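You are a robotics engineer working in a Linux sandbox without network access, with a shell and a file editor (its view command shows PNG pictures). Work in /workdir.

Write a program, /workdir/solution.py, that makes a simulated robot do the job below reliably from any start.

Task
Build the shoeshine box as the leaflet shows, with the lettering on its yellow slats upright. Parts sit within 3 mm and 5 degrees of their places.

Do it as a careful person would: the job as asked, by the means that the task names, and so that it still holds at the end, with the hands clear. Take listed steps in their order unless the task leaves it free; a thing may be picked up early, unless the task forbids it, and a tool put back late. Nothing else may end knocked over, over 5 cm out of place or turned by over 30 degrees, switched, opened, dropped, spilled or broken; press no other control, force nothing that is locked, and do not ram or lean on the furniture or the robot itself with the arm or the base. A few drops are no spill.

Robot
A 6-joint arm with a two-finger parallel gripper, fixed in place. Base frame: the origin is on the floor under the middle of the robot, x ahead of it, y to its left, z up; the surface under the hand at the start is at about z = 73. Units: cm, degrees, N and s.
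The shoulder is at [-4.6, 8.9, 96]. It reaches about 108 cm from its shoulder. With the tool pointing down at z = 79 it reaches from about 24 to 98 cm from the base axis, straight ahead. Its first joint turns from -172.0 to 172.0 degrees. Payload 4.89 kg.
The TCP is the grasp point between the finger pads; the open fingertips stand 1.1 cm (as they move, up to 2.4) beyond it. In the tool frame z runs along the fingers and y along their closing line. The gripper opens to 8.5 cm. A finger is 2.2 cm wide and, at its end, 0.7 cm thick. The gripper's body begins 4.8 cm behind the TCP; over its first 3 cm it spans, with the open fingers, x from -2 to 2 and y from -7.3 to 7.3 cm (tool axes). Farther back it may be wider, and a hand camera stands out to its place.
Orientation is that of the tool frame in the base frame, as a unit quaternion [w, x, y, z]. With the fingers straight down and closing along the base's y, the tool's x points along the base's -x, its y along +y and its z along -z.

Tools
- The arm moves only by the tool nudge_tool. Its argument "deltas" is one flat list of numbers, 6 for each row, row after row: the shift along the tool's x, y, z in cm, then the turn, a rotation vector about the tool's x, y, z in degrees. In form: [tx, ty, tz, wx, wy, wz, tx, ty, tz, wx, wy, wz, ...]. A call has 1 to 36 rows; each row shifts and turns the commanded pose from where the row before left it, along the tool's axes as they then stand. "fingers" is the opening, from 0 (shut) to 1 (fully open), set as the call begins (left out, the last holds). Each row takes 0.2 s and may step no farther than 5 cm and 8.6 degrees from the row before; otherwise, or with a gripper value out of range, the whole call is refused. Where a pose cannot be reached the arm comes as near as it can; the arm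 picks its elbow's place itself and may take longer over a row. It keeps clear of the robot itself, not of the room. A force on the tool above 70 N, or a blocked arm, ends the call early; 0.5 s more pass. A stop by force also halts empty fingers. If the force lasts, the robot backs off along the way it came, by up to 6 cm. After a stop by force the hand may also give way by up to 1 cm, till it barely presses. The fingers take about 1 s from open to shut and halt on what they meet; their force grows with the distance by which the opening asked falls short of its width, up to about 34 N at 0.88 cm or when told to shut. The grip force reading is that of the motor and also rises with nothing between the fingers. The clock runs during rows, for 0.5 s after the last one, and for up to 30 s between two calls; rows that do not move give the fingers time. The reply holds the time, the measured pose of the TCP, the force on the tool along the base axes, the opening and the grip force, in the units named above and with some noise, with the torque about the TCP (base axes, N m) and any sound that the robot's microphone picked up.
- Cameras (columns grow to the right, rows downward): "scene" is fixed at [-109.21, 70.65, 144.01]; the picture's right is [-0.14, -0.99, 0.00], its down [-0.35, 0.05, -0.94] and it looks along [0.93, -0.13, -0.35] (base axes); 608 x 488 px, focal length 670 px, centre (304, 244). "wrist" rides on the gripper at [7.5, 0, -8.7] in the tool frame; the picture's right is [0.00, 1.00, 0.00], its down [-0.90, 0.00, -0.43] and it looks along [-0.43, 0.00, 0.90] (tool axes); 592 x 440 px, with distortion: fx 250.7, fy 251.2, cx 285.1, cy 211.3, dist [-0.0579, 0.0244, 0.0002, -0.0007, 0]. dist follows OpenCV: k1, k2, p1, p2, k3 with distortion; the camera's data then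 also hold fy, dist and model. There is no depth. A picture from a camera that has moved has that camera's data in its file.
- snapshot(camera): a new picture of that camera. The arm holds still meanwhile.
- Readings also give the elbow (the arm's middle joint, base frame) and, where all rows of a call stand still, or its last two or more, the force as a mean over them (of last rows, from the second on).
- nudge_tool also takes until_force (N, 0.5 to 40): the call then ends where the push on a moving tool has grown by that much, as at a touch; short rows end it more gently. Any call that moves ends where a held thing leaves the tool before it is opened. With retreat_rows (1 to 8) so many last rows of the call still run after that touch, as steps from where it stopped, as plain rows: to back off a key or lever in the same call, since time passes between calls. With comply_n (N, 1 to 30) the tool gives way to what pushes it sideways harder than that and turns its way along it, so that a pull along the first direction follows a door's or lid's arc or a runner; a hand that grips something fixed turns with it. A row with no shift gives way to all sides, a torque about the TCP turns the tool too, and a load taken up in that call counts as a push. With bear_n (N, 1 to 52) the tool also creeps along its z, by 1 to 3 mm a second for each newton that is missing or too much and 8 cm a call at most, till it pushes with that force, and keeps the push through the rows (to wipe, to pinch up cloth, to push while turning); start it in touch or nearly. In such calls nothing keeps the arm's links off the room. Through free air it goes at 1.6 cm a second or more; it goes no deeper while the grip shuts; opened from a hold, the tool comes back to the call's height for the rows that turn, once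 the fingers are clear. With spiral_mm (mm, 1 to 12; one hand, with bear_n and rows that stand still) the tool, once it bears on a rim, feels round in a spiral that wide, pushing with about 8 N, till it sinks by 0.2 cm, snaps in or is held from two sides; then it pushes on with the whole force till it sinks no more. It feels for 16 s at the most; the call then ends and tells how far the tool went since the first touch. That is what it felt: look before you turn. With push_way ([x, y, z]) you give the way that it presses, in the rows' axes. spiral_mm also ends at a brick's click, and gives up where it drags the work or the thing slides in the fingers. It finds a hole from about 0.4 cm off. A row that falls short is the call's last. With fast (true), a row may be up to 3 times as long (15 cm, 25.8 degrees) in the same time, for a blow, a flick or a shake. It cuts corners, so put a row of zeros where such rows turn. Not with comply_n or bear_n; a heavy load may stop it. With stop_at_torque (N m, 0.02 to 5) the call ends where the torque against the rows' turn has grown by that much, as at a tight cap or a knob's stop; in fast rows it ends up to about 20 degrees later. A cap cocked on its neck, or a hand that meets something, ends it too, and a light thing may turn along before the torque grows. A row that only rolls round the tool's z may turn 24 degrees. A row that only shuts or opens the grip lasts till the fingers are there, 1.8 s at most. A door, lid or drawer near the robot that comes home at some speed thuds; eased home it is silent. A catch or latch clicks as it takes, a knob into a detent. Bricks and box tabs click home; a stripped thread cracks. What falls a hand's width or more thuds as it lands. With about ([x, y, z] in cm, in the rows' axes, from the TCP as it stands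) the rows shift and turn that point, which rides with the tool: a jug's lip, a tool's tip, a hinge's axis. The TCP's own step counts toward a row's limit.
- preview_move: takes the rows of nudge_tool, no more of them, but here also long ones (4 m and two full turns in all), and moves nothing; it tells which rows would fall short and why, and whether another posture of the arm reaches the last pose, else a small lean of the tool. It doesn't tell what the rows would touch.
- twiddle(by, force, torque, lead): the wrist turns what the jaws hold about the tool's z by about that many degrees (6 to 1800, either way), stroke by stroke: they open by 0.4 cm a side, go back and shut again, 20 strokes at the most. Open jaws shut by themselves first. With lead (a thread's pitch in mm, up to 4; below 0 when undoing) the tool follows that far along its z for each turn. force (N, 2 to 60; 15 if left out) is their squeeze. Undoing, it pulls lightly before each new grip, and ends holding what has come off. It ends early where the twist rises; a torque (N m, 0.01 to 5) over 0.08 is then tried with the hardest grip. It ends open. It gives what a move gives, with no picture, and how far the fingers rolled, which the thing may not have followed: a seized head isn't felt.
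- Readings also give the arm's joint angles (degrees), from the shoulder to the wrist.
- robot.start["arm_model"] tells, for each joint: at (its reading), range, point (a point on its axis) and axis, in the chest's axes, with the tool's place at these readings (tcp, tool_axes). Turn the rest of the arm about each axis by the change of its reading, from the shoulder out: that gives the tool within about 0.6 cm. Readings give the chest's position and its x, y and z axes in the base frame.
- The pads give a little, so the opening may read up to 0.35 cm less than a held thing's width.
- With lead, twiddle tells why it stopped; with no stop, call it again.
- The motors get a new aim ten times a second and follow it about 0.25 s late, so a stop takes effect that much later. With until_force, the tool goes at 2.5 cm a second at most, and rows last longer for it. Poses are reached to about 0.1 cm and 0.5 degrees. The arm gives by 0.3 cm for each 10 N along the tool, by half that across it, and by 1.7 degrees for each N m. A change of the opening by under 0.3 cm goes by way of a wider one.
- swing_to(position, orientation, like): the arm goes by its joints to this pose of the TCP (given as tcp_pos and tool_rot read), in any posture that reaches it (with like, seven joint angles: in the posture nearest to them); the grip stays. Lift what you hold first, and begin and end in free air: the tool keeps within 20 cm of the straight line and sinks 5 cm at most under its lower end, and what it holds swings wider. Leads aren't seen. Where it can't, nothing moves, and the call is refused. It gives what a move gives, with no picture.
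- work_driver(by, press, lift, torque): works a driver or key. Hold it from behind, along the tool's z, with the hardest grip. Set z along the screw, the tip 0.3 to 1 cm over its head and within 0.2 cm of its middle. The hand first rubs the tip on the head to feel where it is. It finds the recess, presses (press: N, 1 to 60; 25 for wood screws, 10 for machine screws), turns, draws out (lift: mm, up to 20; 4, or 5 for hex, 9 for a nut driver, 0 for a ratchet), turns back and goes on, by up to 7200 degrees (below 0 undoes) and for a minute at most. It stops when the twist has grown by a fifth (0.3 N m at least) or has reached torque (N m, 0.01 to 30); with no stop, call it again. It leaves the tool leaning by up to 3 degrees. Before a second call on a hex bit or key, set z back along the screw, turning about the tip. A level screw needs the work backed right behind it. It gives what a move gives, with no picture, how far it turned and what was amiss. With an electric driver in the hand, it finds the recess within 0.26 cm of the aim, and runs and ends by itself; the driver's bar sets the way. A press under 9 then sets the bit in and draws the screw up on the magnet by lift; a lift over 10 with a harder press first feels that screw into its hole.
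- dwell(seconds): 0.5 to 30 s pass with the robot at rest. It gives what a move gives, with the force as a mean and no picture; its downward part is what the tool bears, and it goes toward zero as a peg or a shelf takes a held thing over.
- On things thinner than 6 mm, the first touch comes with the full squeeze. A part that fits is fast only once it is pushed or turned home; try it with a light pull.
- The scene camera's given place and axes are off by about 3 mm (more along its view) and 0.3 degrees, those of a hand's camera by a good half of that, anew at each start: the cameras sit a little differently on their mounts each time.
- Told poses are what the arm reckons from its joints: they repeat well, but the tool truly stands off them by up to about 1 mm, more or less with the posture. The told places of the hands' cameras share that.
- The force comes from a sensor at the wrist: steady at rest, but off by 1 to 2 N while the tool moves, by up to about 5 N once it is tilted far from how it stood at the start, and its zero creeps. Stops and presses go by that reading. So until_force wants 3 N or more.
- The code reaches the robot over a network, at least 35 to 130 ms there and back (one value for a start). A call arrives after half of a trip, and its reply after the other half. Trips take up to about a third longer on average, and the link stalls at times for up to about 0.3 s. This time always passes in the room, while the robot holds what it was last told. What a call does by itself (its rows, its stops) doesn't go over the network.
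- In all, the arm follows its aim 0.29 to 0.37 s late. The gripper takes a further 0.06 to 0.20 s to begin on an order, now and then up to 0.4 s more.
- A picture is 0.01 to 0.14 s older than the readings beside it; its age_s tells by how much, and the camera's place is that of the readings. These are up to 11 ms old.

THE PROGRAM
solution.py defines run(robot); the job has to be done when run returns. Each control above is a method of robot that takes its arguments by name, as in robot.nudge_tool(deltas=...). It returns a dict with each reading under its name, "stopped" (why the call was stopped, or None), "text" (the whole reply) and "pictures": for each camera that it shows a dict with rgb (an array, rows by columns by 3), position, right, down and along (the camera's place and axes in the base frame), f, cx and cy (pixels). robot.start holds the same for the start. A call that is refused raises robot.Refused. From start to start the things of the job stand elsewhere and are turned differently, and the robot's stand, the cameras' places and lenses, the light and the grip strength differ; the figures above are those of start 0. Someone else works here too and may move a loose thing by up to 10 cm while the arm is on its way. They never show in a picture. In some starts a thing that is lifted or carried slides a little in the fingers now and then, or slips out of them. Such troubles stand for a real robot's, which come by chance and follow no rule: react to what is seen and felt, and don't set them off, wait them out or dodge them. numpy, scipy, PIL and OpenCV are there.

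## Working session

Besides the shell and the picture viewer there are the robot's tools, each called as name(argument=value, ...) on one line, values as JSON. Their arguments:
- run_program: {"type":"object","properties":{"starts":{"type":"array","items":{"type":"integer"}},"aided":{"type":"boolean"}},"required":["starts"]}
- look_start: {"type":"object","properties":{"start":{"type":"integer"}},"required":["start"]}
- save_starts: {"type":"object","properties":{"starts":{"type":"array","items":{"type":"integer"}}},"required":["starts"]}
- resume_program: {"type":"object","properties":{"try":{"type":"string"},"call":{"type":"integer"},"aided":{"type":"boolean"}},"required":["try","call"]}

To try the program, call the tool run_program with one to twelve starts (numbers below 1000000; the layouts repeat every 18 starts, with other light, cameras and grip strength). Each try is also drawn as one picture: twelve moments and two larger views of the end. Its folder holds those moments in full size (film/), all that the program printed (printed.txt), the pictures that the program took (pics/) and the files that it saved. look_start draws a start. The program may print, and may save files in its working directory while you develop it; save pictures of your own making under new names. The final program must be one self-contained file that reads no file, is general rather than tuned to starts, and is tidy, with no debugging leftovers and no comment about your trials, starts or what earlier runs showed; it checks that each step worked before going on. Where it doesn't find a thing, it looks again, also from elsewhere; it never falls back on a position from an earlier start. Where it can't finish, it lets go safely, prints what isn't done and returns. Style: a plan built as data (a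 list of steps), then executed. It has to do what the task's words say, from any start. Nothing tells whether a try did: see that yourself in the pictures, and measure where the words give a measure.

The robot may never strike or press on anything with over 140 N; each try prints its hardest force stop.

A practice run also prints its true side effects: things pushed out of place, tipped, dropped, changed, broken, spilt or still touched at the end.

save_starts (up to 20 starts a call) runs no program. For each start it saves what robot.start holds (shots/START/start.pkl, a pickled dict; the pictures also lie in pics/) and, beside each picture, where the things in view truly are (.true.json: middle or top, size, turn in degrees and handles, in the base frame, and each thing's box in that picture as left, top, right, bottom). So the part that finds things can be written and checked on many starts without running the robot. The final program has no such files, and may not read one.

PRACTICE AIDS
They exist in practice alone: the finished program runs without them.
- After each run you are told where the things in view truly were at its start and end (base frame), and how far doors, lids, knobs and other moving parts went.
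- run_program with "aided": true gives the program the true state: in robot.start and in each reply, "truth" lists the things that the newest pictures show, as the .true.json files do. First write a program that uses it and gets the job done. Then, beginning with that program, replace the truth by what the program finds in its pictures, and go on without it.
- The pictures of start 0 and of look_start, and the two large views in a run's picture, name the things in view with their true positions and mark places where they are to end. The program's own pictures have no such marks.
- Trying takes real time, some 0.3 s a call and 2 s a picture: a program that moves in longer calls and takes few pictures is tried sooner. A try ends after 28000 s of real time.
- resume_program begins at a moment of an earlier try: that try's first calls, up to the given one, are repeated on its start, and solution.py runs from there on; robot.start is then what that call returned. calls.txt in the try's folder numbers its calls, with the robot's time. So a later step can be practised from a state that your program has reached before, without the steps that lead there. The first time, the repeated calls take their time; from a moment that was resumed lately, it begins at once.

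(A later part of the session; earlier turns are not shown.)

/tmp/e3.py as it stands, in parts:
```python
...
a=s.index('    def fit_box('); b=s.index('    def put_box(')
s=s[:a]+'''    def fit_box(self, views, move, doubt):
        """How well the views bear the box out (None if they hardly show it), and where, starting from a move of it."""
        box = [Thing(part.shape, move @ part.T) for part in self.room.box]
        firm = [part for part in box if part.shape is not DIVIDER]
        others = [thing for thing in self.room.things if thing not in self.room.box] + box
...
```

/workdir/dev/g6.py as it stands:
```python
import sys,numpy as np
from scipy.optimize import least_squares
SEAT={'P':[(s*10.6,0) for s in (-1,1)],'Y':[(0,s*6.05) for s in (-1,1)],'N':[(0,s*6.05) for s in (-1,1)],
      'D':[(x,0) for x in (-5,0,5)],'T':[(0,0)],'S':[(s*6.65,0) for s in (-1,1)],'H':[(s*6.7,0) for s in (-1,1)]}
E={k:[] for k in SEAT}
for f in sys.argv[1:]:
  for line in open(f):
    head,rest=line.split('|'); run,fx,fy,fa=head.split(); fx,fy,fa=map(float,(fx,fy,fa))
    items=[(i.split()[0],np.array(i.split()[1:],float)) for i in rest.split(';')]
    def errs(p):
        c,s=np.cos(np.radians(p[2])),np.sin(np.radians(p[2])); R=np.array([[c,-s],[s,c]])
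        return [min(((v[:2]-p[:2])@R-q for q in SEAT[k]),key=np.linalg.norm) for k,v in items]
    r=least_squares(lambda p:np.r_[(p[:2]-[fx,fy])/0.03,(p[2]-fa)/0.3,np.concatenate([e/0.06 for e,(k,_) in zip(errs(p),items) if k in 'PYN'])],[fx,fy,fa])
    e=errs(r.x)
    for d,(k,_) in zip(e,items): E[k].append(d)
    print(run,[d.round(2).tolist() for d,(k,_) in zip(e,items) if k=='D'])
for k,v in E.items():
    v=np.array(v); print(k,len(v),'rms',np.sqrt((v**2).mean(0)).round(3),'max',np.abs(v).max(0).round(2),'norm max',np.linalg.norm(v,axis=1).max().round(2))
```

run_program(starts=[142,143,144,145,146,147,148,149,150,151,152,153])

```text
start 142: the program ran to its end; ended at 813 s after 457 calls; force stops 0; side effects: none; picture: runs/031_start142/film.png
truly, at the start (base frame, cm): floor board middle [44.5, 42.1, 73.8], turned 149.0 degrees; end panel middle [53.5, 23.9, 81.4], turned -45.0 degrees; end panel middle [58.8, 18.6, 81.4], turned -45.0 degrees; yellow slat middle [28.4, 52.9, 74.7], turned 45.0 degrees; notched slat middle [21.4, 61.5, 75.2], turned 46.0 degrees; yellow slat middle [22.9, 59.4, 75.2], turned 45.0 degrees; notched slat middle [16.6, 65.7, 75.2], turned 45.0 degrees; divider middle [65.3, 37.5, 77.6], turned -45.0 degrees; divider middle [68.7, 34.1, 77.6], turned -45.0 degrees; divider middle [72.1, 30.7, 77.6], turned -45.0 degrees; top board middle [7.7, 79.3, 74.6], turned -76.0 degrees; sole tread middle [38.6, 70.6, 74.5], turned -45.0 degrees; heel tread middle [28.5, 80.7, 74.8], turned -45.0 degrees
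truly, at the end (base frame, cm): floor board middle [44.5, 42.1, 73.8], turned 149.0 degrees; end panel middle [53.7, 36.7, 81.4], turned 149.0 degrees; end panel middle [35.4, 47.5, 81.4], turned -31.0 degrees; yellow slat middle [47.6, 47.3, 76.3], turned 149.0 degrees; notched slat middle [47.7, 47.3, 79.8], turned 149.0 degrees; yellow slat middle [41.5, 37.0, 76.3], turned 149.0 degrees; notched slat middle [41.5, 36.9, 79.8], turned -30.0 degrees; divider middle [48.9, 39.5, 78.7], turned -30.0 degrees; divider middle [40.3, 44.6, 78.7], turned -30.0 degrees; divider middle [44.6, 42.1, 78.7], turned -30.0 degrees; top board middle [44.6, 42.1, 88.8], turned -30.0 degrees; sole tread middle [38.9, 45.4, 89.6], turned 151.0 degrees; heel tread middle [50.4, 38.7, 89.9], turned 150.0 degrees; leaflet middle [70.1, 64.0, 86.3], turned -35.0 degrees
The shoeshine box is built.

start 143: the program ran to its end; ended at 795 s after 455 calls; force stops 0; side effects: none; picture: runs/031_start143/film.png
truly, at the start (base frame, cm): floor board middle [38.8, 41.1, 73.8], turned 31.0 degrees; end panel middle [42.9, 20.4, 81.4], turned -45.0 degrees; end panel middle [48.2, 15.1, 81.4], turned -45.0 degrees; yellow slat middle [19.4, 48.3, 74.7], turned 23.0 degrees; notched slat middle [9.2, 59.0, 75.2], turned 45.0 degrees; yellow slat middle [12.7, 53.1, 75.2], turned 42.0 degrees; notched slat middle [6.0, 62.2, 75.2], turned 45.0 degrees; divider middle [54.7, 33.9, 77.6], turned -45.0 degrees; divider middle [58.1, 30.5, 77.6], turned -45.0 degrees; divider middle [61.5, 27.2, 77.6], turned -45.0 degrees; top board middle [-2.3, 67.2, 75.1], turned -153.0 degrees; sole tread middle [21.7, 69.7, 74.3], turned -66.0 degrees; heel tread middle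 [16.9, 83.6, 74.5], turned 176.0 degrees
truly, at the end (base frame, cm): floor board middle [38.8, 41.1, 73.8], turned 31.0 degrees; end panel middle [29.7, 35.6, 81.4], turned 31.0 degrees; end panel middle [47.9, 46.6, 81.4], turned -149.0 degrees; yellow slat middle [41.9, 35.9, 76.3], turned -149.0 degrees; notched slat middle [41.9, 36.0, 79.8], turned -149.0 degrees; yellow slat middle [35.7, 46.3, 76.3], turned 31.0 degrees; notched slat middle [35.7, 46.3, 79.8], turned 31.0 degrees; divider middle [34.5, 38.6, 78.7], turned -149.0 degrees; divider middle [43.1, 43.8, 78.7], turned -149.0 degrees; divider middle [38.8, 41.1, 78.7], turned -149.0 degrees; top board middle [38.8, 41.2, 88.8], turned -149.0 degrees; sole tread middle [44.4, 44.6, 89.6], turned 31.0 degrees; heel tread middle [33.0, 37.7, 89.9], turned 32.0 degrees; leaflet middle [57.0, 64.7, 86.3], turned -45.0 degrees
The shoeshine box is built.

start 144: the program ran to its end; ended at 947 s after 514 calls; force stops 0; side effects: none; picture: runs/031_start144/film.png
truly, at the start (base frame, cm): floor board middle [48.4, 39.8, 73.8], turned 125.0 degrees; end panel middle [60.5, 23.9, 81.4], turned -45.0 degrees; end panel middle [65.8, 18.6, 81.4], turned -45.0 degrees; yellow slat middle [35.7, 51.2, 73.4], turned 34.0 degrees; notched slat middle [30.1, 62.9, 75.2], turned 46.0 degrees; yellow slat middle [30.3, 57.0, 75.2], turned 45.0 degrees; notched slat middle [23.7, 65.7, 75.2], turned 45.0 degrees; divider middle [72.4, 37.5, 77.6], turned -45.0 degrees; divider middle [75.8, 34.1, 77.6], turned -45.0 degrees; divider middle [79.2, 30.7, 77.6], turned -45.0 degrees; top board middle [20.3, 73.3, 75.1], turned 45.0 degrees; sole tread middle [49.0, 64.7, 74.3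], turned -74.0 degrees; heel tread middle [59.9, 55.9, 74.5], turned -124.0 degrees
truly, at the end (base frame, cm): floor board middle [48.5, 39.8, 73.8], turned 125.0 degrees; end panel middle [54.5, 31.1, 81.4], turned 125.0 degrees; end panel middle [42.4, 48.5, 81.3], turned -55.0 degrees; yellow slat middle [43.5, 36.4, 76.3], turned 125.0 degrees; notched slat middle [53.4, 43.3, 79.8], turned 125.0 degrees; yellow slat middle [53.4, 43.3, 76.3], turned 125.0 degrees; notched slat middle [43.5, 36.4, 79.8], turned 125.0 degrees; divider middle [51.3, 35.8, 78.7], turned -55.0 degrees; divider middle [45.5, 44.0, 78.7], turned 125.0 degrees; divider middle [48.3, 39.9, 78.7], turned 125.0 degrees; top board middle [48.5, 39.8, 88.8], turned 125.0 degrees; sole tread middle [44.7, 45.3, 89.6], turned 124.0 degrees; heel tread middle [52.2, 34.3, 89.9], turned 125.0 degrees; leaflet middle [70.8, 71.2, 86.3], turned -42.0 degrees
The shoeshine box is built.

start 145: the program ran to its end; ended at 849 s after 460 calls; force stops 0; side effects: none; picture: runs/031_start145/film.png
truly, at the start (base frame, cm): floor board middle [35.4, 47.4, 73.8], turned 166.0 degrees; end panel middle [46.4, 23.9, 81.4], turned -45.0 degrees; end panel middle [51.7, 18.6, 81.4], turned -45.0 degrees; yellow slat middle [19.1, 56.2, 75.2], turned 45.0 degrees; notched slat middle [12.7, 62.5, 75.2], turned 45.0 degrees; yellow slat middle [15.9, 59.4, 75.2], turned 45.0 degrees; notched slat middle [9.5, 65.7, 75.2], turned 45.0 degrees; divider middle [58.3, 37.5, 77.6], turned -45.0 degrees; divider middle [61.7, 34.1, 77.6], turned -45.0 degrees; divider middle [65.1, 30.7, 77.6], turned -45.0 degrees; top board middle [0.5, 76.5, 74.6], turned 9.0 degrees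; sole tread middle [31.4, 78.4, 74.3], turned 70.0 degrees; heel tread middle [21.7, 85.7, 74.5], turned 168.0 degrees
truly, at the end (base frame, cm): floor board middle [35.4, 47.4, 73.8], turned 166.0 degrees; end panel middle [45.7, 44.9, 81.3], turned 166.0 degrees; end panel middle [25.1, 49.9, 81.3], turned -14.0 degrees; yellow slat middle [36.8, 53.2, 76.3], turned 166.0 degrees; notched slat middle [36.9, 53.3, 79.8], turned 166.0 degrees; yellow slat middle [33.9, 41.6, 76.3], turned 166.0 degrees; divider middle [40.3, 46.2, 78.7], turned -14.0 degrees; divider middle [30.5, 48.5, 78.7], turned -13.0 degrees; divider middle [35.5, 47.4, 78.7], turned -14.0 degrees; top board middle [35.4, 47.5, 88.8], turned 166.0 degrees; sole tread middle [29.0, 49.1, 89.6], turned 166.0 degrees; heel tread middle [41.9, 45.9, 89.9], turned 166.0 degrees; leaflet middle [66.7, 60.3, 86.3], turned -57.0 degrees
The shoeshine box is built.

start 146: the program ran to its end; ended at 818 s after 454 calls; force stops 0; side effects: none; picture: runs/031_start146/film.png
truly, at the start (base frame, cm): floor board middle [42.3, 45.9, 73.8], turned 162.0 degrees; end panel middle [57.0, 27.4, 81.4], turned -45.0 degrees; end panel middle [62.3, 22.1, 81.4], turned -45.0 degrees; yellow slat middle [29.7, 59.7, 75.2], turned 45.0 degrees; notched slat middle [23.3, 66.1, 75.2], turned 45.0 degrees; yellow slat middle [26.5, 62.9, 75.2], turned 45.0 degrees; notched slat middle [20.1, 69.3, 75.2], turned 45.0 degrees; divider middle [68.9, 41.0, 77.6], turned -45.0 degrees; divider middle [72.3, 37.6, 77.6], turned -45.0 degrees; divider middle [75.7, 34.2, 77.6], turned -45.0 degrees; top board middle [8.4, 75.9, 74.7], turned 4.0 degrees; sole tread middle [42.1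, 74.1, 74.5], turned -45.0 degrees; heel tread middle [50.0, 66.6, 74.5], turned -119.0 degrees
truly, at the end (base frame, cm): floor board middle [42.3, 45.9, 73.8], turned 163.0 degrees; end panel middle [52.4, 42.7, 81.4], turned 163.0 degrees; end panel middle [32.2, 49.0, 81.3], turned -17.0 degrees; yellow slat middle [44.0, 51.6, 76.3], turned 163.0 degrees; notched slat middle [44.1, 51.6, 79.8], turned 163.0 degrees; notched slat middle [40.5, 40.1, 79.8], turned 163.0 degrees; divider middle [47.0, 44.3, 78.7], turned -17.0 degrees; divider middle [37.5, 47.3, 78.7], turned -18.0 degrees; divider middle [42.3, 45.7, 78.7], turned -18.0 degrees; top board middle [42.3, 45.8, 88.8], turned 163.0 degrees; sole tread middle [36.0, 47.8, 89.6], turned 162.0 degrees; heel tread middle [48.8, 43.8, 89.9], turned 163.0 degrees; leaflet middle [73.8, 71.6, 86.3], turned -48.0 degrees
The shoeshine box is built.

start 147: the program ran to its end; ended at 984 s after 528 calls; force stops 0; side effects: none; picture: runs/031_start147/film.png
truly, at the start (base frame, cm): floor board middle [45.5, 50.9, 73.8], turned 176.0 degrees; end panel middle [60.5, 31.0, 81.4], turned -45.0 degrees; end panel middle [65.8, 25.7, 81.4], turned -45.0 degrees; yellow slat middle [33.2, 63.3, 75.2], turned 45.0 degrees; notched slat middle [26.8, 69.6, 75.2], turned 45.0 degrees; yellow slat middle [29.0, 65.5, 75.2], turned 45.0 degrees; notched slat middle [23.7, 72.8, 75.2], turned 45.0 degrees; divider middle [72.4, 44.5, 77.6], turned -45.0 degrees; divider middle [75.8, 41.2, 77.6], turned -45.0 degrees; divider middle [79.2, 37.8, 77.6], turned -45.0 degrees; top board middle [13.2, 82.5, 74.4], turned 36.0 degrees; sole tread middle [48.7, 78.4, 74.2], turned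 136.0 degrees; heel tread middle [39.1, 93.6, 74.5], turned -91.0 degrees
truly, at the end (base frame, cm): floor board middle [45.5, 50.9, 73.8], turned 176.0 degrees; end panel middle [56.1, 50.2, 81.4], turned 176.0 degrees; end panel middle [35.0, 51.6, 81.4], turned -4.0 degrees; yellow slat middle [45.9, 57.0, 76.3], turned 176.0 degrees; notched slat middle [45.9, 57.0, 79.8], turned 176.0 degrees; yellow slat middle [45.1, 44.9, 76.3], turned 176.0 degrees; notched slat middle [45.1, 45.0, 79.8], turned 177.0 degrees; divider middle [50.5, 50.7, 78.7], turned -4.0 degrees; divider middle [40.5, 51.2, 78.7], turned -3.0 degrees; divider middle [45.5, 50.9, 78.7], turned -4.0 degrees; top board middle [45.6, 51.0, 88.8], turned 176.0 degrees; sole tread middle [39.0, 51.5, 89.6], turned 176.0 degrees; heel tread middle [52.3, 50.6, 89.9], turned 176.0 degrees; leaflet middle [76.2, 77.3, 86.3], turned -45.0 degrees
third divider: the divider slipped out of the fingers
The shoeshine box is built.

start 148: the program ran to its end; ended at 839 s after 469 calls; force stops 0; side effects: none; picture: runs/031_start148/film.png
truly, at the start (base frame, cm): floor board middle [33.1, 36.0, 73.8], turned 39.0 degrees; end panel middle [42.9, 20.4, 81.4], turned -45.0 degrees; end panel middle [48.2, 15.1, 81.4], turned -45.0 degrees; yellow slat middle [20.4, 46.7, 74.7], turned 49.0 degrees; notched slat middle [8.9, 58.7, 75.2], turned 45.0 degrees; yellow slat middle [12.4, 52.5, 75.2], turned 49.0 degrees; notched slat middle [5.9, 65.8, 74.7], turned 43.0 degrees; divider middle [54.7, 33.9, 77.6], turned -45.0 degrees; divider middle [58.1, 30.5, 77.6], turned -45.0 degrees; divider middle [61.5, 27.2, 77.6], turned -45.0 degrees; top board middle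 [2.6, 69.8, 75.1], turned 45.0 degrees; sole tread middle [43.3, 52.7, 74.2], turned -46.0 degrees; heel tread middle [16.1, 82.9, 74.6], turned 111.0 degrees; leaflet middle [59.6, 61.2, 86.3], turned -45.0 degrees
truly, at the end (base frame, cm): floor board middle [33.1, 36.0, 73.8], turned 39.0 degrees; end panel middle [24.9, 29.3, 81.3], turned 39.0 degrees; end panel middle [41.4, 42.6, 81.3], turned -141.0 degrees; notched slat middle [36.9, 31.3, 79.8], turned 39.0 degrees; yellow slat middle [29.3, 40.6, 76.3], turned -141.0 degrees; notched slat middle [29.3, 40.6, 79.8], turned -141.0 degrees; divider middle [29.2, 32.8, 78.7], turned -141.0 degrees; divider middle [37.0, 39.2, 78.7], turned -141.0 degrees; divider middle [33.2, 36.0, 78.7], turned -141.0 degrees; top board middle [33.2, 36.0, 88.8], turned -141.0 degrees; sole tread middle [38.4, 40.2, 89.6], turned 39.0 degrees; heel tread middle [28.0, 31.8, 89.9], turned 39.0 degrees; leaflet middle [59.6, 61.2, 86.3], turned -45.0 degrees
The shoeshine box is built.

start 149: the program ran to its end; ended at 911 s after 486 calls; force stops 0; side effects: none; picture: runs/031_start149/film.png
truly, at the start (base frame, cm): floor board middle [55.8, 45.3, 73.8], turned 54.0 degrees; end panel middle [60.5, 23.9, 81.4], turned -45.0 degrees; end panel middle [65.8, 18.6, 81.4], turned -45.0 degrees; yellow slat middle [34.2, 49.8, 74.7], turned 31.0 degrees; notched slat middle [26.8, 62.5, 75.2], turned 45.0 degrees; yellow slat middle [30.0, 62.4, 75.2], turned 45.0 degrees; notched slat middle [20.5, 67.2, 74.7], turned 45.0 degrees; divider middle [72.4, 37.5, 77.6], turned -45.0 degrees; divider middle [75.8, 34.1, 77.6], turned -45.0 degrees; divider middle [79.2, 30.7, 77.6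], turned -45.0 degrees; top board middle [13.4, 75.2, 73.7], turned -135.0 degrees; sole tread middle [49.7, 70.6, 74.2], turned 142.0 degrees; heel tread middle [33.3, 85.4, 74.5], turned 20.0 degrees; leaflet middle [70.6, 71.4, 86.3], turned -46.0 degrees
truly, at the end (base frame, cm): floor board middle [55.8, 45.3, 73.8], turned 54.0 degrees; end panel middle [49.7, 36.7, 81.3], turned 55.0 degrees; end panel middle [62.0, 54.0, 81.4], turned -126.0 degrees; yellow slat middle [60.8, 41.9, 76.3], turned -126.0 degrees; notched slat middle [60.8, 41.8, 79.8], turned 54.0 degrees; yellow slat middle [51.0, 48.9, 76.3], turned 54.0 degrees; notched slat middle [51.0, 48.9, 79.8], turned 55.0 degrees; divider middle [53.0, 41.3, 78.7], turned -125.0 degrees; divider middle [58.8, 49.4, 78.7], turned -126.0 degrees; divider middle [55.9, 45.4, 78.7], turned -126.0 degrees; top board middle [55.9, 45.3, 88.8], turned -125.0 degrees; sole tread middle [59.7, 50.7, 89.6], turned 55.0 degrees; heel tread middle [52.0, 39.9, 89.9], turned 55.0 degrees; leaflet middle [70.6, 71.4, 86.3], turned -46.0 degrees
The shoeshine box is built.

start 150: the program ran to its end; ended at 868 s after 478 calls; force stops 0; side effects: none; picture: runs/031_start150/film.png
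truly, at the start (base frame, cm): floor board middle [46.4, 33.0, 73.8], turned -33.0 degrees; end panel middle [60.5, 16.8, 81.4], turned -45.0 degrees; end panel middle [65.8, 11.5, 81.4], turned -45.0 degrees; yellow slat middle [34.5, 45.0, 73.4], turned 47.0 degrees; notched slat middle [25.5, 56.6, 75.2], turned 46.0 degrees; yellow slat middle [31.6, 51.3, 75.2], turned 44.0 degrees; notched slat middle [23.7, 58.7, 75.2], turned 45.0 degrees; divider middle [72.4, 30.4, 77.6], turned -45.0 degrees; divider middle [75.8, 27.0, 77.6], turned -45.0 degrees; divider middle [79.2, 23.6, 77.6], turned -45.0 degrees; top board middle [13.5, 70.7, 74.5], turned 161.0 degrees; sole tread middle [40.8, 82.2, 74.2], turned -50.0 degrees; heel tread middle [55.7, 71.6, 74.5], turned -164.0 degrees
truly, at the end (base frame, cm): floor board middle [46.3, 32.9, 73.8], turned -32.0 degrees; end panel middle [55.3, 27.2, 81.3], turned 148.0 degrees; end panel middle [37.4, 38.6, 81.4], turned -32.0 degrees; yellow slat middle [49.6, 38.0, 76.3], turned 148.0 degrees; notched slat middle [49.6, 38.0, 79.8], turned 148.0 degrees; yellow slat middle [43.1, 27.8, 76.3], turned 148.0 degrees; notched slat middle [43.1, 27.8, 79.8], turned 148.0 degrees; divider middle [50.6, 30.2, 78.7], turned -32.0 degrees; divider middle [42.2, 35.5, 78.7], turned -32.0 degrees; divider middle [46.4, 32.8, 78.7], turned -32.0 degrees; top board middle [46.3, 32.9, 88.8], turned 147.0 degrees; sole tread middle [40.8, 36.5, 89.6], turned 147.0 degrees; heel tread middle [52.0, 29.3, 89.9], turned 148.0 degrees; leaflet middle [78.3, 54.7, 86.3], turned -39.0 degrees
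The shoeshine box is built.

start 151: the program ran to its end; ended at 1276 s after 698 calls; force stops 0; side effects: none; picture: runs/031_start151/film.png
truly, at the start (base frame, cm): floor board middle [29.4, 41.0, 73.8], turned 145.0 degrees; end panel middle [46.4, 23.9, 81.4], turned -45.0 degrees; end panel middle [51.7, 18.6, 81.4], turned -45.0 degrees; yellow slat middle [19.1, 56.2, 75.2], turned 45.0 degrees; notched slat middle [12.7, 62.5, 75.2], turned 45.0 degrees; yellow slat middle [15.9, 59.4, 75.2], turned 45.0 degrees; notched slat middle [5.9, 67.0, 74.2], turned 44.0 degrees; divider middle [58.3, 37.5, 77.6], turned -45.0 degrees; divider middle [61.7, 34.1, 77.6], turned -45.0 degrees; divider middle [65.1, 30.7, 77.6], turned -45.0 degrees; top board middle [6.1, 73.4, 75.1], turned 44.0 degrees; sole tread middle [40.0, 58.6, 74.2], turned -67.0 degrees; heel tread middle [28.8, 88.3, 74.5], turned -42.0 degrees
truly, at the end (base frame, cm): floor board middle [29.5, 41.0, 73.8], turned 145.0 degrees; end panel middle [38.2, 35.0, 81.4], turned 145.0 degrees; end panel middle [20.8, 47.1, 81.4], turned -35.0 degrees; yellow slat middle [33.0, 46.0, 76.3], turned 145.0 degrees; notched slat middle [33.0, 46.0, 79.8], turned 145.0 degrees; yellow slat middle [26.2, 36.0, 76.3], turned 145.0 degrees; notched slat middle [26.2, 36.1, 79.8], turned -35.0 degrees; divider middle [33.7, 38.1, 78.7], turned -35.0 degrees; divider middle [25.6, 44.0, 78.7], turned 145.0 degrees; divider middle [29.6, 40.9, 78.7], turned -35.0 degrees; top board middle [29.6, 41.0, 88.8], turned 145.0 degrees; sole tread middle [24.1, 44.7, 89.6], turned 145.0 degrees; heel tread middle [35.1, 37.2, 89.9], turned 145.0 degrees; leaflet middle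 [67.1, 63.3, 86.3], turned -36.0 degrees
first end panel: the fingers missed the notched slat
second notched slat: the notched slat slipped out of the fingers
heel tread: the heel tread slipped out of the fingers
The shoeshine box is built.

start 152: the program ran to its end; ended at 1088 s after 628 calls; force stops 0; side effects: none; picture: runs/031_start152/film.png
truly, at the start (base frame, cm): floor board middle [43.7, 49.0, 73.8], turned 142.0 degrees; end panel middle [49.9, 27.4, 81.4], turned -45.0 degrees; end panel middle [55.2, 22.1, 81.4], turned -45.0 degrees; yellow slat middle [28.6, 58.8, 73.4], turned 57.0 degrees; notched slat middle [15.9, 63.0, 75.2], turned 45.0 degrees; yellow slat middle [19.4, 62.9, 75.2], turned 45.0 degrees; notched slat middle [9.1, 70.0, 74.7], turned 41.0 degrees; divider middle [61.8, 41.0, 77.6], turned -45.0 degrees; divider middle [65.2, 37.6, 77.6], turned -45.0 degrees; divider middle [68.6, 34.2, 77.6], turned -45.0 degrees; top board middle [3.0, 81.3, 73.7], turned 34.0 degrees; sole tread middle [35.0, 74.1, 74.5], turned -45.0 degrees; heel tread middle [40.4, 87.1, 74.5], turned 26.0 degrees
truly, at the end (base frame, cm): floor board middle [39.8, 44.1, 73.8], turned 133.0 degrees; end panel middle [47.1, 36.4, 81.3], turned 133.0 degrees; end panel middle [32.6, 51.9, 81.3], turned -47.0 degrees; yellow slat middle [44.3, 48.3, 76.3], turned 133.0 degrees; notched slat middle [44.3, 48.2, 79.8], turned 133.0 degrees; yellow slat middle [35.5, 40.1, 76.3], turned 133.0 degrees; notched slat middle [35.5, 40.0, 79.8], turned 133.0 degrees; divider middle [43.3, 40.5, 78.7], turned -47.0 degrees; divider middle [36.5, 47.7, 78.7], turned 133.0 degrees; divider middle [39.9, 44.1, 78.7], turned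 133.0 degrees; top board middle [39.9, 44.1, 88.8], turned 133.0 degrees; sole tread middle [35.5, 48.9, 89.6], turned 133.0 degrees; heel tread middle [44.5, 39.2, 89.9], turned 133.0 degrees; leaflet middle [66.5, 73.0, 86.3], turned -44.0 degrees
first end panel: the end panel does not go into its seat
The shoeshine box is built.

start 153: the program ran to its end; ended at 1070 s after 542 calls; force stops 0; side effects: none; picture: runs/031_start153/film.png
truly, at the start (base frame, cm): floor board middle [42.1, 45.9, 73.8], turned 113.0 degrees; end panel middle [53.5, 31.0, 81.4], turned -45.0 degrees; end panel middle [58.8, 25.7, 81.4], turned -45.0 degrees; yellow slat middle [31.7, 62.4, 73.4], turned 50.0 degrees; notched slat middle [19.8, 69.6, 75.2], turned 45.0 degrees; yellow slat middle [25.3, 66.2, 75.2], turned 44.0 degrees; notched slat middle [16.6, 72.8, 75.2], turned 45.0 degrees; divider middle [65.3, 44.5, 77.6], turned -45.0 degrees; divider middle [68.7, 41.2, 77.6], turned -45.0 degrees; divider middle [72.1, 37.8, 77.6], turned -45.0 degrees; top board middle [5.0, 79.7, 74.4], turned 80.0 degrees; sole tread middle [38.6, 77.7, 74.5], turned -45.0 degrees; heel tread middle [34.2, 90.9, 74.5], turned -178.0 degrees
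truly, at the end (base frame, cm): floor board middle [42.0, 45.9, 73.8], turned 113.0 degrees; end panel middle [46.2, 36.2, 81.4], turned 113.0 degrees; end panel middle [37.8, 55.7, 81.4], turned -67.0 degrees; yellow slat middle [47.6, 48.3, 76.3], turned -67.0 degrees; notched slat middle [47.5, 48.4, 79.8], turned 113.0 degrees; yellow slat middle [36.5, 43.6, 76.3], turned 113.0 degrees; notched slat middle [36.5, 43.6, 79.8], turned 113.0 degrees; divider middle [43.9, 41.4, 78.7], turned -66.0 degrees; divider middle [39.9, 50.5, 78.7], turned -66.0 degrees; divider middle [41.9, 46.0, 78.7], turned -67.0 degrees; top board middle [42.0, 46.0, 88.8], turned 113.0 degrees; sole tread middle [39.4, 52.0, 89.6], turned 113.0 degrees; heel tread middle [44.6, 39.8, 89.9], turned 113.0 degrees; leaflet middle [65.8, 78.2, 86.3], turned -54.0 degrees
first end panel: the yellow slat slipped out of the fingers
first yellow slat: the yellow slat slipped out of the fingers
The shoeshine box is built.
```

```bash
cd /workdir && cat > dev/end031.txt <<'E'
031_start142 44.5 42.1 149|P 53.7 36.7 81.4 149;P 35.4 47.5 81.4 -31;Y 47.6 47.3 76.3 149;N 47.7 47.3 79.8 149;Y 41.5 37.0 76.3 149;N 41.5 36.9 79.8 -30;D 48.9 39.5 78.7 -30;D 40.3 44.6 78.7 -30;D 44.6 42.1 78.7 -30;T 44.6 42.1 88.8 -30;S 38.9 45.4 89.6 151;H 50.4 38.7 89.9 150
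031_start143 38.8 41.1 31|P 29.7 35.6 81.4 31;P 47.9 46.6 81.4 -149;Y 41.9 35.9 76.3 -149;N 41.9 36.0 79.8 -149;Y 35.7 46.3 76.3 31;N 35.7 46.3 79.8 31;D 34.5 38.6 78.7 -149;D 43.1 43.8 78.7 -149;D 38.8 41.1 78.7 -149;T 38.8 41.2 88.8 -149;S 44.4 44.6 89.6 31;H 33.0 37.7 89.9 32
031_start144 48.5 39.8 125|P 54.5 31.1 81.4 125;P 42.4 48.5 81.3 -55;Y 43.5 36.4 76.3 125;N 53.4 43.3 79.8 125;Y 53.4 43.3 76.3 125;N 43.5 36.4 79.8 125;D 51.3 35.8 78.7 -55;D 45.5 44.0 78.7 125;D 48.3 39.9 78.7 125;T 48.5 39.8 88.8 125;S 44.7 45.3 89.6 124;H 52.2 34.3 89.9 125
031_start145 35.4 47.4 166|P 45.7 44.9 81.3 166;P 25.1 49.9 81.3 -14;Y 36.8 53.2 76.3 166;N 36.9 53.3 79.8 166;Y 33.9 41.6 76.3 166;D 40.3 46.2 78.7 -14;D 30.5 48.5 78.7 -13;D 35.5 47.4 78.7 -14;T 35.4 47.5 88.8 166;S 29.0 49.1 89.6 166;H 41.9 45.9 89.9 166
031_start146 42.3 45.9 163|P 52.4 42.7 81.4 163;P 32.2 49.0 81.3 -17;Y 44.0 51.6 76.3 163;N 44.1 51.6 79.8 163;N 40.5 40.1 79.8 163;D 47.0 44.3 78.7 -17;D 37.5 47.3 78.7 -18;D 42.3 45.7 78.7 -18;T 42.3 45.8 88.8 163;S 36.0 47.8 89.6 162;H 48.8 43.8 89.9 163
031_start147 45.5 50.9 176|P 56.1 50.2 81.4 176;P 35.0 51.6 81.4 -4;Y 45.9 57.0 76.3 176;N 45.9 57.0 79.8 176;Y 45.1 44.9 76.3 176;N 45.1 45.0 79.8 177;D 50.5 50.7 78.7 -4;D 40.5 51.2 78.7 -3;D 45.5 50.9 78.7 -4;T 45.6 51.0 88.8 176;S 39.0 51.5 89.6 176;H 52.3 50.6 89.9 176
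031_start148 33.1 36.0 39|P 24.9 29.3 81.3 39;P 41.4 42.6 81.3 -141;N 36.9 31.3 79.8 39;Y 29.3 40.6 76.3 -141;N 29.3 40.6 79.8 -141;D 29.2 32.8 78.7 -141;D 37.0 39.2 78.7 -141;D 33.2 36.0 78.7 -141;T 33.2 36.0 88.8 -141;S 38.4 40.2 89.6 39;H 28.0 31.8 89.9 39
031_start149 55.8 45.3 54|P 49.7 36.7 81.3 55;P 62.0 54.0 81.4 -126;Y 60.8 41.9 76.3 -126;N 60.8 41.8 79.8 54;Y 51.0 48.9 76.3 54;N 51.0 48.9 79.8 55;D 53.0 41.3 78.7 -125;D 58.8 49.4 78.7 -126;D 55.9 45.4 78.7 -126;T 55.9 45.3 88.8 -125;S 59.7 50.7 89.6 55;H 52.0 39.9 89.9 55
031_start150 46.3 32.9 -32|P 55.3 27.2 81.3 148;P 37.4 38.6 81.4 -32;Y 49.6 38.0 76.3 148;N 49.6 38.0 79.8 148;Y 43.1 27.8 76.3 148;N 43.1 27.8 79.8 148;D 50.6 30.2 78.7 -32;D 42.2 35.5 78.7 -32;D 46.4 32.8 78.7 -32;T 46.3 32.9 88.8 147;S 40.8 36.5 89.6 147;H 52.0 29.3 89.9 148
031_start151 29.5 41.0 145|P 38.2 35.0 81.4 145;P 20.8 47.1 81.4 -35;Y 33.0 46.0 76.3 145;N 33.0 46.0 79.8 145;Y 26.2 36.0 76.3 145;N 26.2 36.1 79.8 -35;D 33.7 38.1 78.7 -35;D 25.6 44.0 78.7 145;D 29.6 40.9 78.7 -35;T 29.6 41.0 88.8 145;S 24.1 44.7 89.6 145;H 35.1 37.2 89.9 145
031_start152 39.8 44.1 133|P 47.1 36.4 81.3 133;P 32.6 51.9 81.3 -47;Y 44.3 48.3 76.3 133;N 44.3 48.2 79.8 133;Y 35.5 40.1 76.3 133;N 35.5 40.0 79.8 133;D 43.3 40.5 78.7 -47;D 36.5 47.7 78.7 133;D 39.9 44.1 78.7 133;T 39.9 44.1 88.8 133;S 35.5 48.9 89.6 133;H 44.5 39.2 89.9 133
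031_start153 42.0 45.9 113|P 46.2 36.2 81.4 113;P 37.8 55.7 81.4 -67;Y 47.6 48.3 76.3 -67;N 47.5 48.4 79.8 113;Y 36.5 43.6 76.3 113;N 36.5 43.6 79.8 113;D 43.9 41.4 78.7 -66;D 39.9 50.5 78.7 -66;D 41.9 46.0 78.7 -67;T 42.0 46.0 88.8 113;S 39.4 52.0 89.6 113;H 44.6 39.8 89.9 113
E
python3 dev/check.py dev/end031.txt; python3 dev/g6.py dev/end031.txt; cat dev/check.py | head -60; ls runs/031_start152 runs/031_start152/pics | head -80 | tr '\n' ' '
```

```text
031_start142 12 parts; worst 0.16 H [-0.11 -0.12  0.  ] worst turn 2.0 >0.2: []
031_start143 12 parts; worst 0.13 D [0.08 0.1  0.  ] worst turn 1.0 >0.2: []
031_start144 12 parts; worst 0.22 D [0.2  0.11 0.  ] worst turn 1.0 >0.2: [('D', [0.2, 0.11, 0.0])]
031_start145 11 parts; worst 0.12 H [ 0.03 -0.12  0.  ] worst turn 1.0 >0.2: []
031_start146 11 parts; worst 0.2 D [-0.06  0.19  0.  ] worst turn 1.0 >0.2: []
031_start147 12 parts; worst 0.2 H [-0.1  -0.18  0.  ] worst turn 1.0 >0.2: [('H', [-0.1, -0.18, 0.0])]
031_start148 11 parts; worst 0.13 S [ 0.11 -0.07  0.  ] worst turn 0.0 >0.2: []
031_start149 12 parts; worst 0.19 Y [ 0.19  0.01 -0.05] worst turn 1.0 >0.2: []
031_start150 12 parts; worst 0.16 S [0.08 0.14 0.  ] worst turn 1.0 >0.2: []
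031_start151 12 parts; worst 0.24 D [-0.08 -0.22  0.  ] worst turn 0.0 >0.2: [('D', [-0.08, -0.22, 0.0])]
031_start152 12 parts; worst 0.24 S [-0.21 -0.13  0.  ] worst turn 0.0 >0.2: [('S', [-0.21, -0.13, 0.0])]
031_start153 12 parts; worst 0.16 N [ 0.15  0.01 -0.05] worst turn 1.0 >0.2: []
031_start142 [[-0.08, 0.02], [-0.08, 0.03], [-0.06, -0.02]]
031_start143 [[0.02, 0.07], [0.07, 0.09], [-0.01, -0.01]]
031_start144 [[0.08, -0.02], [0.13, 0.05], [0.16, 0.09]]
031_start145 [[-0.05, -0.01], [0.01, 0.11], [-0.1, -0.02]]
031_start146 [[0.04, 0.11], [-0.0, 0.05], [-0.06, 0.16]]
031_start147 [[0.01, -0.11], [0.02, 0.07], [0.01, 0.03]]
031_start148 [[-0.03, 0.0], [0.06, 0.06], [0.09, -0.03]]
031_start149 [[0.06, -0.04], [0.02, -0.03], [0.08, -0.01]]
031_start150 [[0.05, 0.01], [0.12, -0.01], [0.11, -0.05]]
031_start151 [[-0.08, 0.03], [-0.06, -0.2], [-0.12, 0.06]]
031_start152 [[-0.01, -0.04], [-0.1, 0.01], [-0.06, -0.02]]
031_start153 [[0.08, 0.05], [0.02, 0.14], [0.1, 0.08]]
P 24 rms [0.028 0.031] max [0.07 0.06] norm max 0.08
Y 22 rms [0.045 0.05 ] max [0.11 0.12] norm max 0.12
N 23 rms [0.042 0.046] max [0.1  0.11] norm max 0.12
D 36 rms [0.074 0.071] max [0.16 0.2 ] norm max 0.21
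T 12 rms [0.053 0.051] max [0.09 0.1 ] norm max 0.11
S 12 rms [0.094 0.074] max [0.19 0.13] norm max 0.21
H 12 rms [0.069 0.066] max [0.13 0.13] norm max 0.16
# check.py FILE: each line "RUN fx fy fyaw | kind x y z yaw; ..." -> errors against the seats, and a montage of the lettering
import sys, glob, json, os, numpy as np, cv2
from PIL import Image
SEAT={'P':[(s*10.6,0,81.35) for s in (-1,1)],'Y':[(0,s*6.05,76.35) for s in (-1,1)],'N':[(0,s*6.05,79.85) for s in (-1,1)],
      'D':[(x,0,78.7) for x in (-5,0,5)],'T':[(0,0,88.8)],'S':[(s*6.65,0,89.6) for s in (-1,1)],'H':[(s*6.7,0,89.9) for s in (-1,1)]}
rows=[]
for line in open(sys.argv[1]):
    if not line.strip(): continue
    head,*rest=line.split('|'); run,fx,fy,fa=head.split(); fx,fy,fa=map(float,(fx,fy,fa))
    c,s=np.cos(np.radians(fa)),np.sin(np.radians(fa)); R=np.array([[c,-s,0],[s,c,0],[0,0,1]]); o=np.array([fx,fy,0])
    out=[]
    for item in rest[0].split(';') if rest else []:
        k,*v=item.split(); v=np.array(v,float); p=(v[:3]-o)@R
        e=min((p-q for q in SEAT[k]),key=np.linalg.norm); a=abs((v[3]-fa+90)%180-90)
        out.append((np.linalg.norm(e),a,k,e.round(2)))
    if out:
        w=max(out,key=lambda t:t[0]); print(run,len(out),'parts; worst',round(w[0],2),w[2],w[3],'worst turn',max(t[1] for t in out),'>0.2:',[(t[2],t[3].tolist()) for t in out if t[0]>0.2])
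    files=sorted(glob.glob(f'/workdir/runs/{run}/pics/*_wrist.png'),key=lambda f:int(os.path.basename(f).split('_')[0]))[-4:]
    tiles=[]
    for side in (-1,1):
        u,v=np.meshgrid(np.linspace(-11,11,440),np.linspace(82,74.2,156))
        P=np.stack([-side*u,np.full_like(u,side*6.47),v],-1)@R.T+o; best=None
        for f in files+sorted(glob.glob(f'/workdir/runs/{run}/pics/*_scene.png'),key=lambda f:int(os.path.basename(f).split('_')[0]))[-1:]:
            J=json.load(open(f[:-3]+'json')); A=np.array([J['right'],J['down'],J['along']]); d=np.array(J['position'])-P[110,220]
            facing=side*(d@R)[1]/np.linalg.norm(d)**2*J['f']
            K=np.array([[J['f'],0,J['cx']-.5],[0,J.get('fy',J['f']),J['cy']-.5],[0,0,1]])
            px=cv2.projectPoints(((P-J['position'])@A.T).reshape(-1,3),np.zeros(3),np.zeros(3),K,np.array(J.get('dist',[0.]*5),float))[0].reshape(156,440,2).astype(np.float32)
            im=cv2.remap(cv2.imread(f),px[...,0],px[...,1],cv2.INTER_CUBIC)
            score=facing*(im[80:150].astype(float)[...,1]-im[80:150,:,0]>25).mean()
            if best is None or score>best[0]: best=(score,im)
        im=np.uint8(np.clip(best[1]*(200/np.percentile(best[1],97)),0,255)); tiles.append(im)
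    t=np.hstack(tiles); cv2.putText(t,run,(4,16),0,0.55,(255,255,255),2); rows.append(t)
rows+= [np.zeros_like(rows[0])]*(len(rows)%2); n=len(rows)//2
cv2.imwrite('/workdir/v/letters.png',cv2.resize(np.hstack([np.vstack(rows[:n]),np.vstack(rows[n:])]),None,fx=.8,fy=.8,interpolation=cv2.INTER_AREA))
runs/031_start152: calls.txt film film.png pics printed.txt solution.py  runs/031_start152/pics: 000_scene.json 000_scene.png 000_wrist.json 000_wrist.png 002_wrist.json 002_wrist.png 004_wrist.json 004_wrist.png 007_wrist.json 007_wrist.png 009_wrist.json 009_wrist.png 012_wrist.json 012_wrist.png 014_wrist.json 014_wrist.png 017_wrist.json 017_wrist.png 019_wrist.json 019_wrist.png 022_wrist.json 022_wrist.png 025_wrist.json 025_wrist.png 027_wrist.json 027_wrist.png 028_scene.json 028_scene.png 033_wrist.json 033_wrist.png 036_wrist.json 036_wrist.png 044_wrist.json 044_wrist.png 045_scene.json 045_scene.png 049_wrist.json 049_wrist.png 050_scene.json 050_scene.png 053_wrist.json 053_wrist.png 056_wrist.json 056_wrist.png 059_wrist.json 059_wrist.png 061_wrist.json 061_wrist.png 066_wrist.json 066_wrist.png 067_scene.json 067_scene.png 080_wrist.json 080_wrist.png 086_wrist.json 086_wrist.png 091_wrist.json 091_wrist.png 094_wrist.json 094_wrist.png 101_wrist.json 101_wrist.png 102_scene.json 102_scene.png 107_wrist.json 107_wrist.png 108_scene.json 108_scene.png 118_wrist.json 118_wrist.png 119_scene.json 
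```

View /workdir/runs/031_start152/film.png

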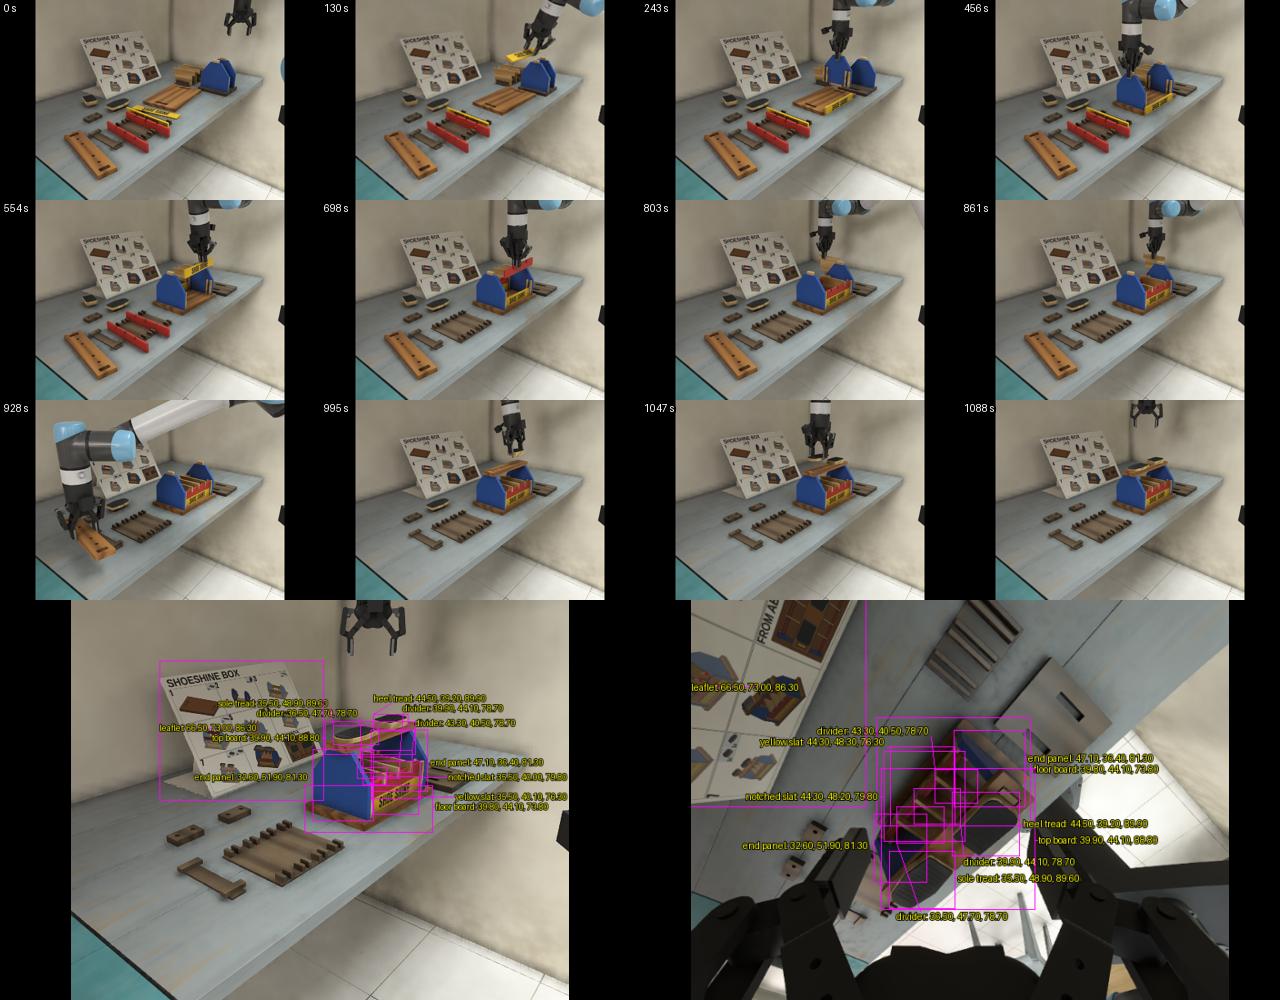

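View /workdir/v/letters.png

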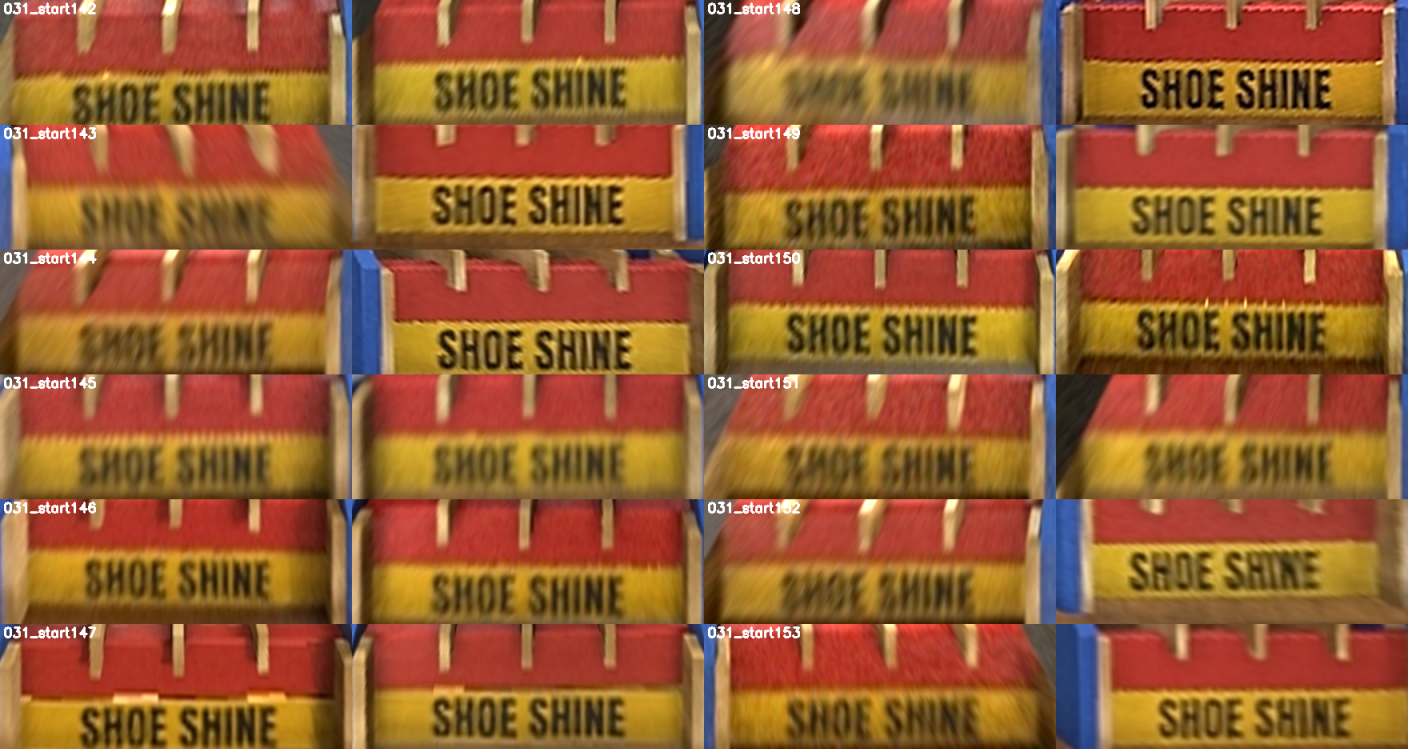

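```bash
cd /workdir && ls runs/031_start152/pics/*_scene.png | sed 's|.*/||; s|_scene.png||' | head -24 | tr '\n' ' '; echo; sed -n '1,3p;27,30p' runs/031_start152/calls.txt | cut -c1-160; python3 - <<'E'
import cv2,glob,numpy as np
fs=sorted(glob.glob('/workdir/runs/031_start152/pics/*_scene.png'))[:16]
T=[]
for f in fs:
    im=cv2.imread(f)[70:310,240:560].copy(); cv2.putText(im,f.split('/')[-1][:3],(4,16),0,0.6,(0,0,255),2); T.append(im)
cv2.imwrite('/workdir/v/a.png',np.vstack([np.hstack(T[i:i+4]) for i in range(0,16,4)]))
E
```

```text
000 028 045 050 067 102 108 119 124 135 140 150 155 165 170 180 185 196 202 234 238 246 250 265 
1 1.5 s nudge_tool
2 1.6 s snapshot
3 4.8 s nudge_tool
27 83.0 s nudge_tool
28 84.3 s nudge_tool
29 84.4 s snapshot
30 86.9 s nudge_tool
```

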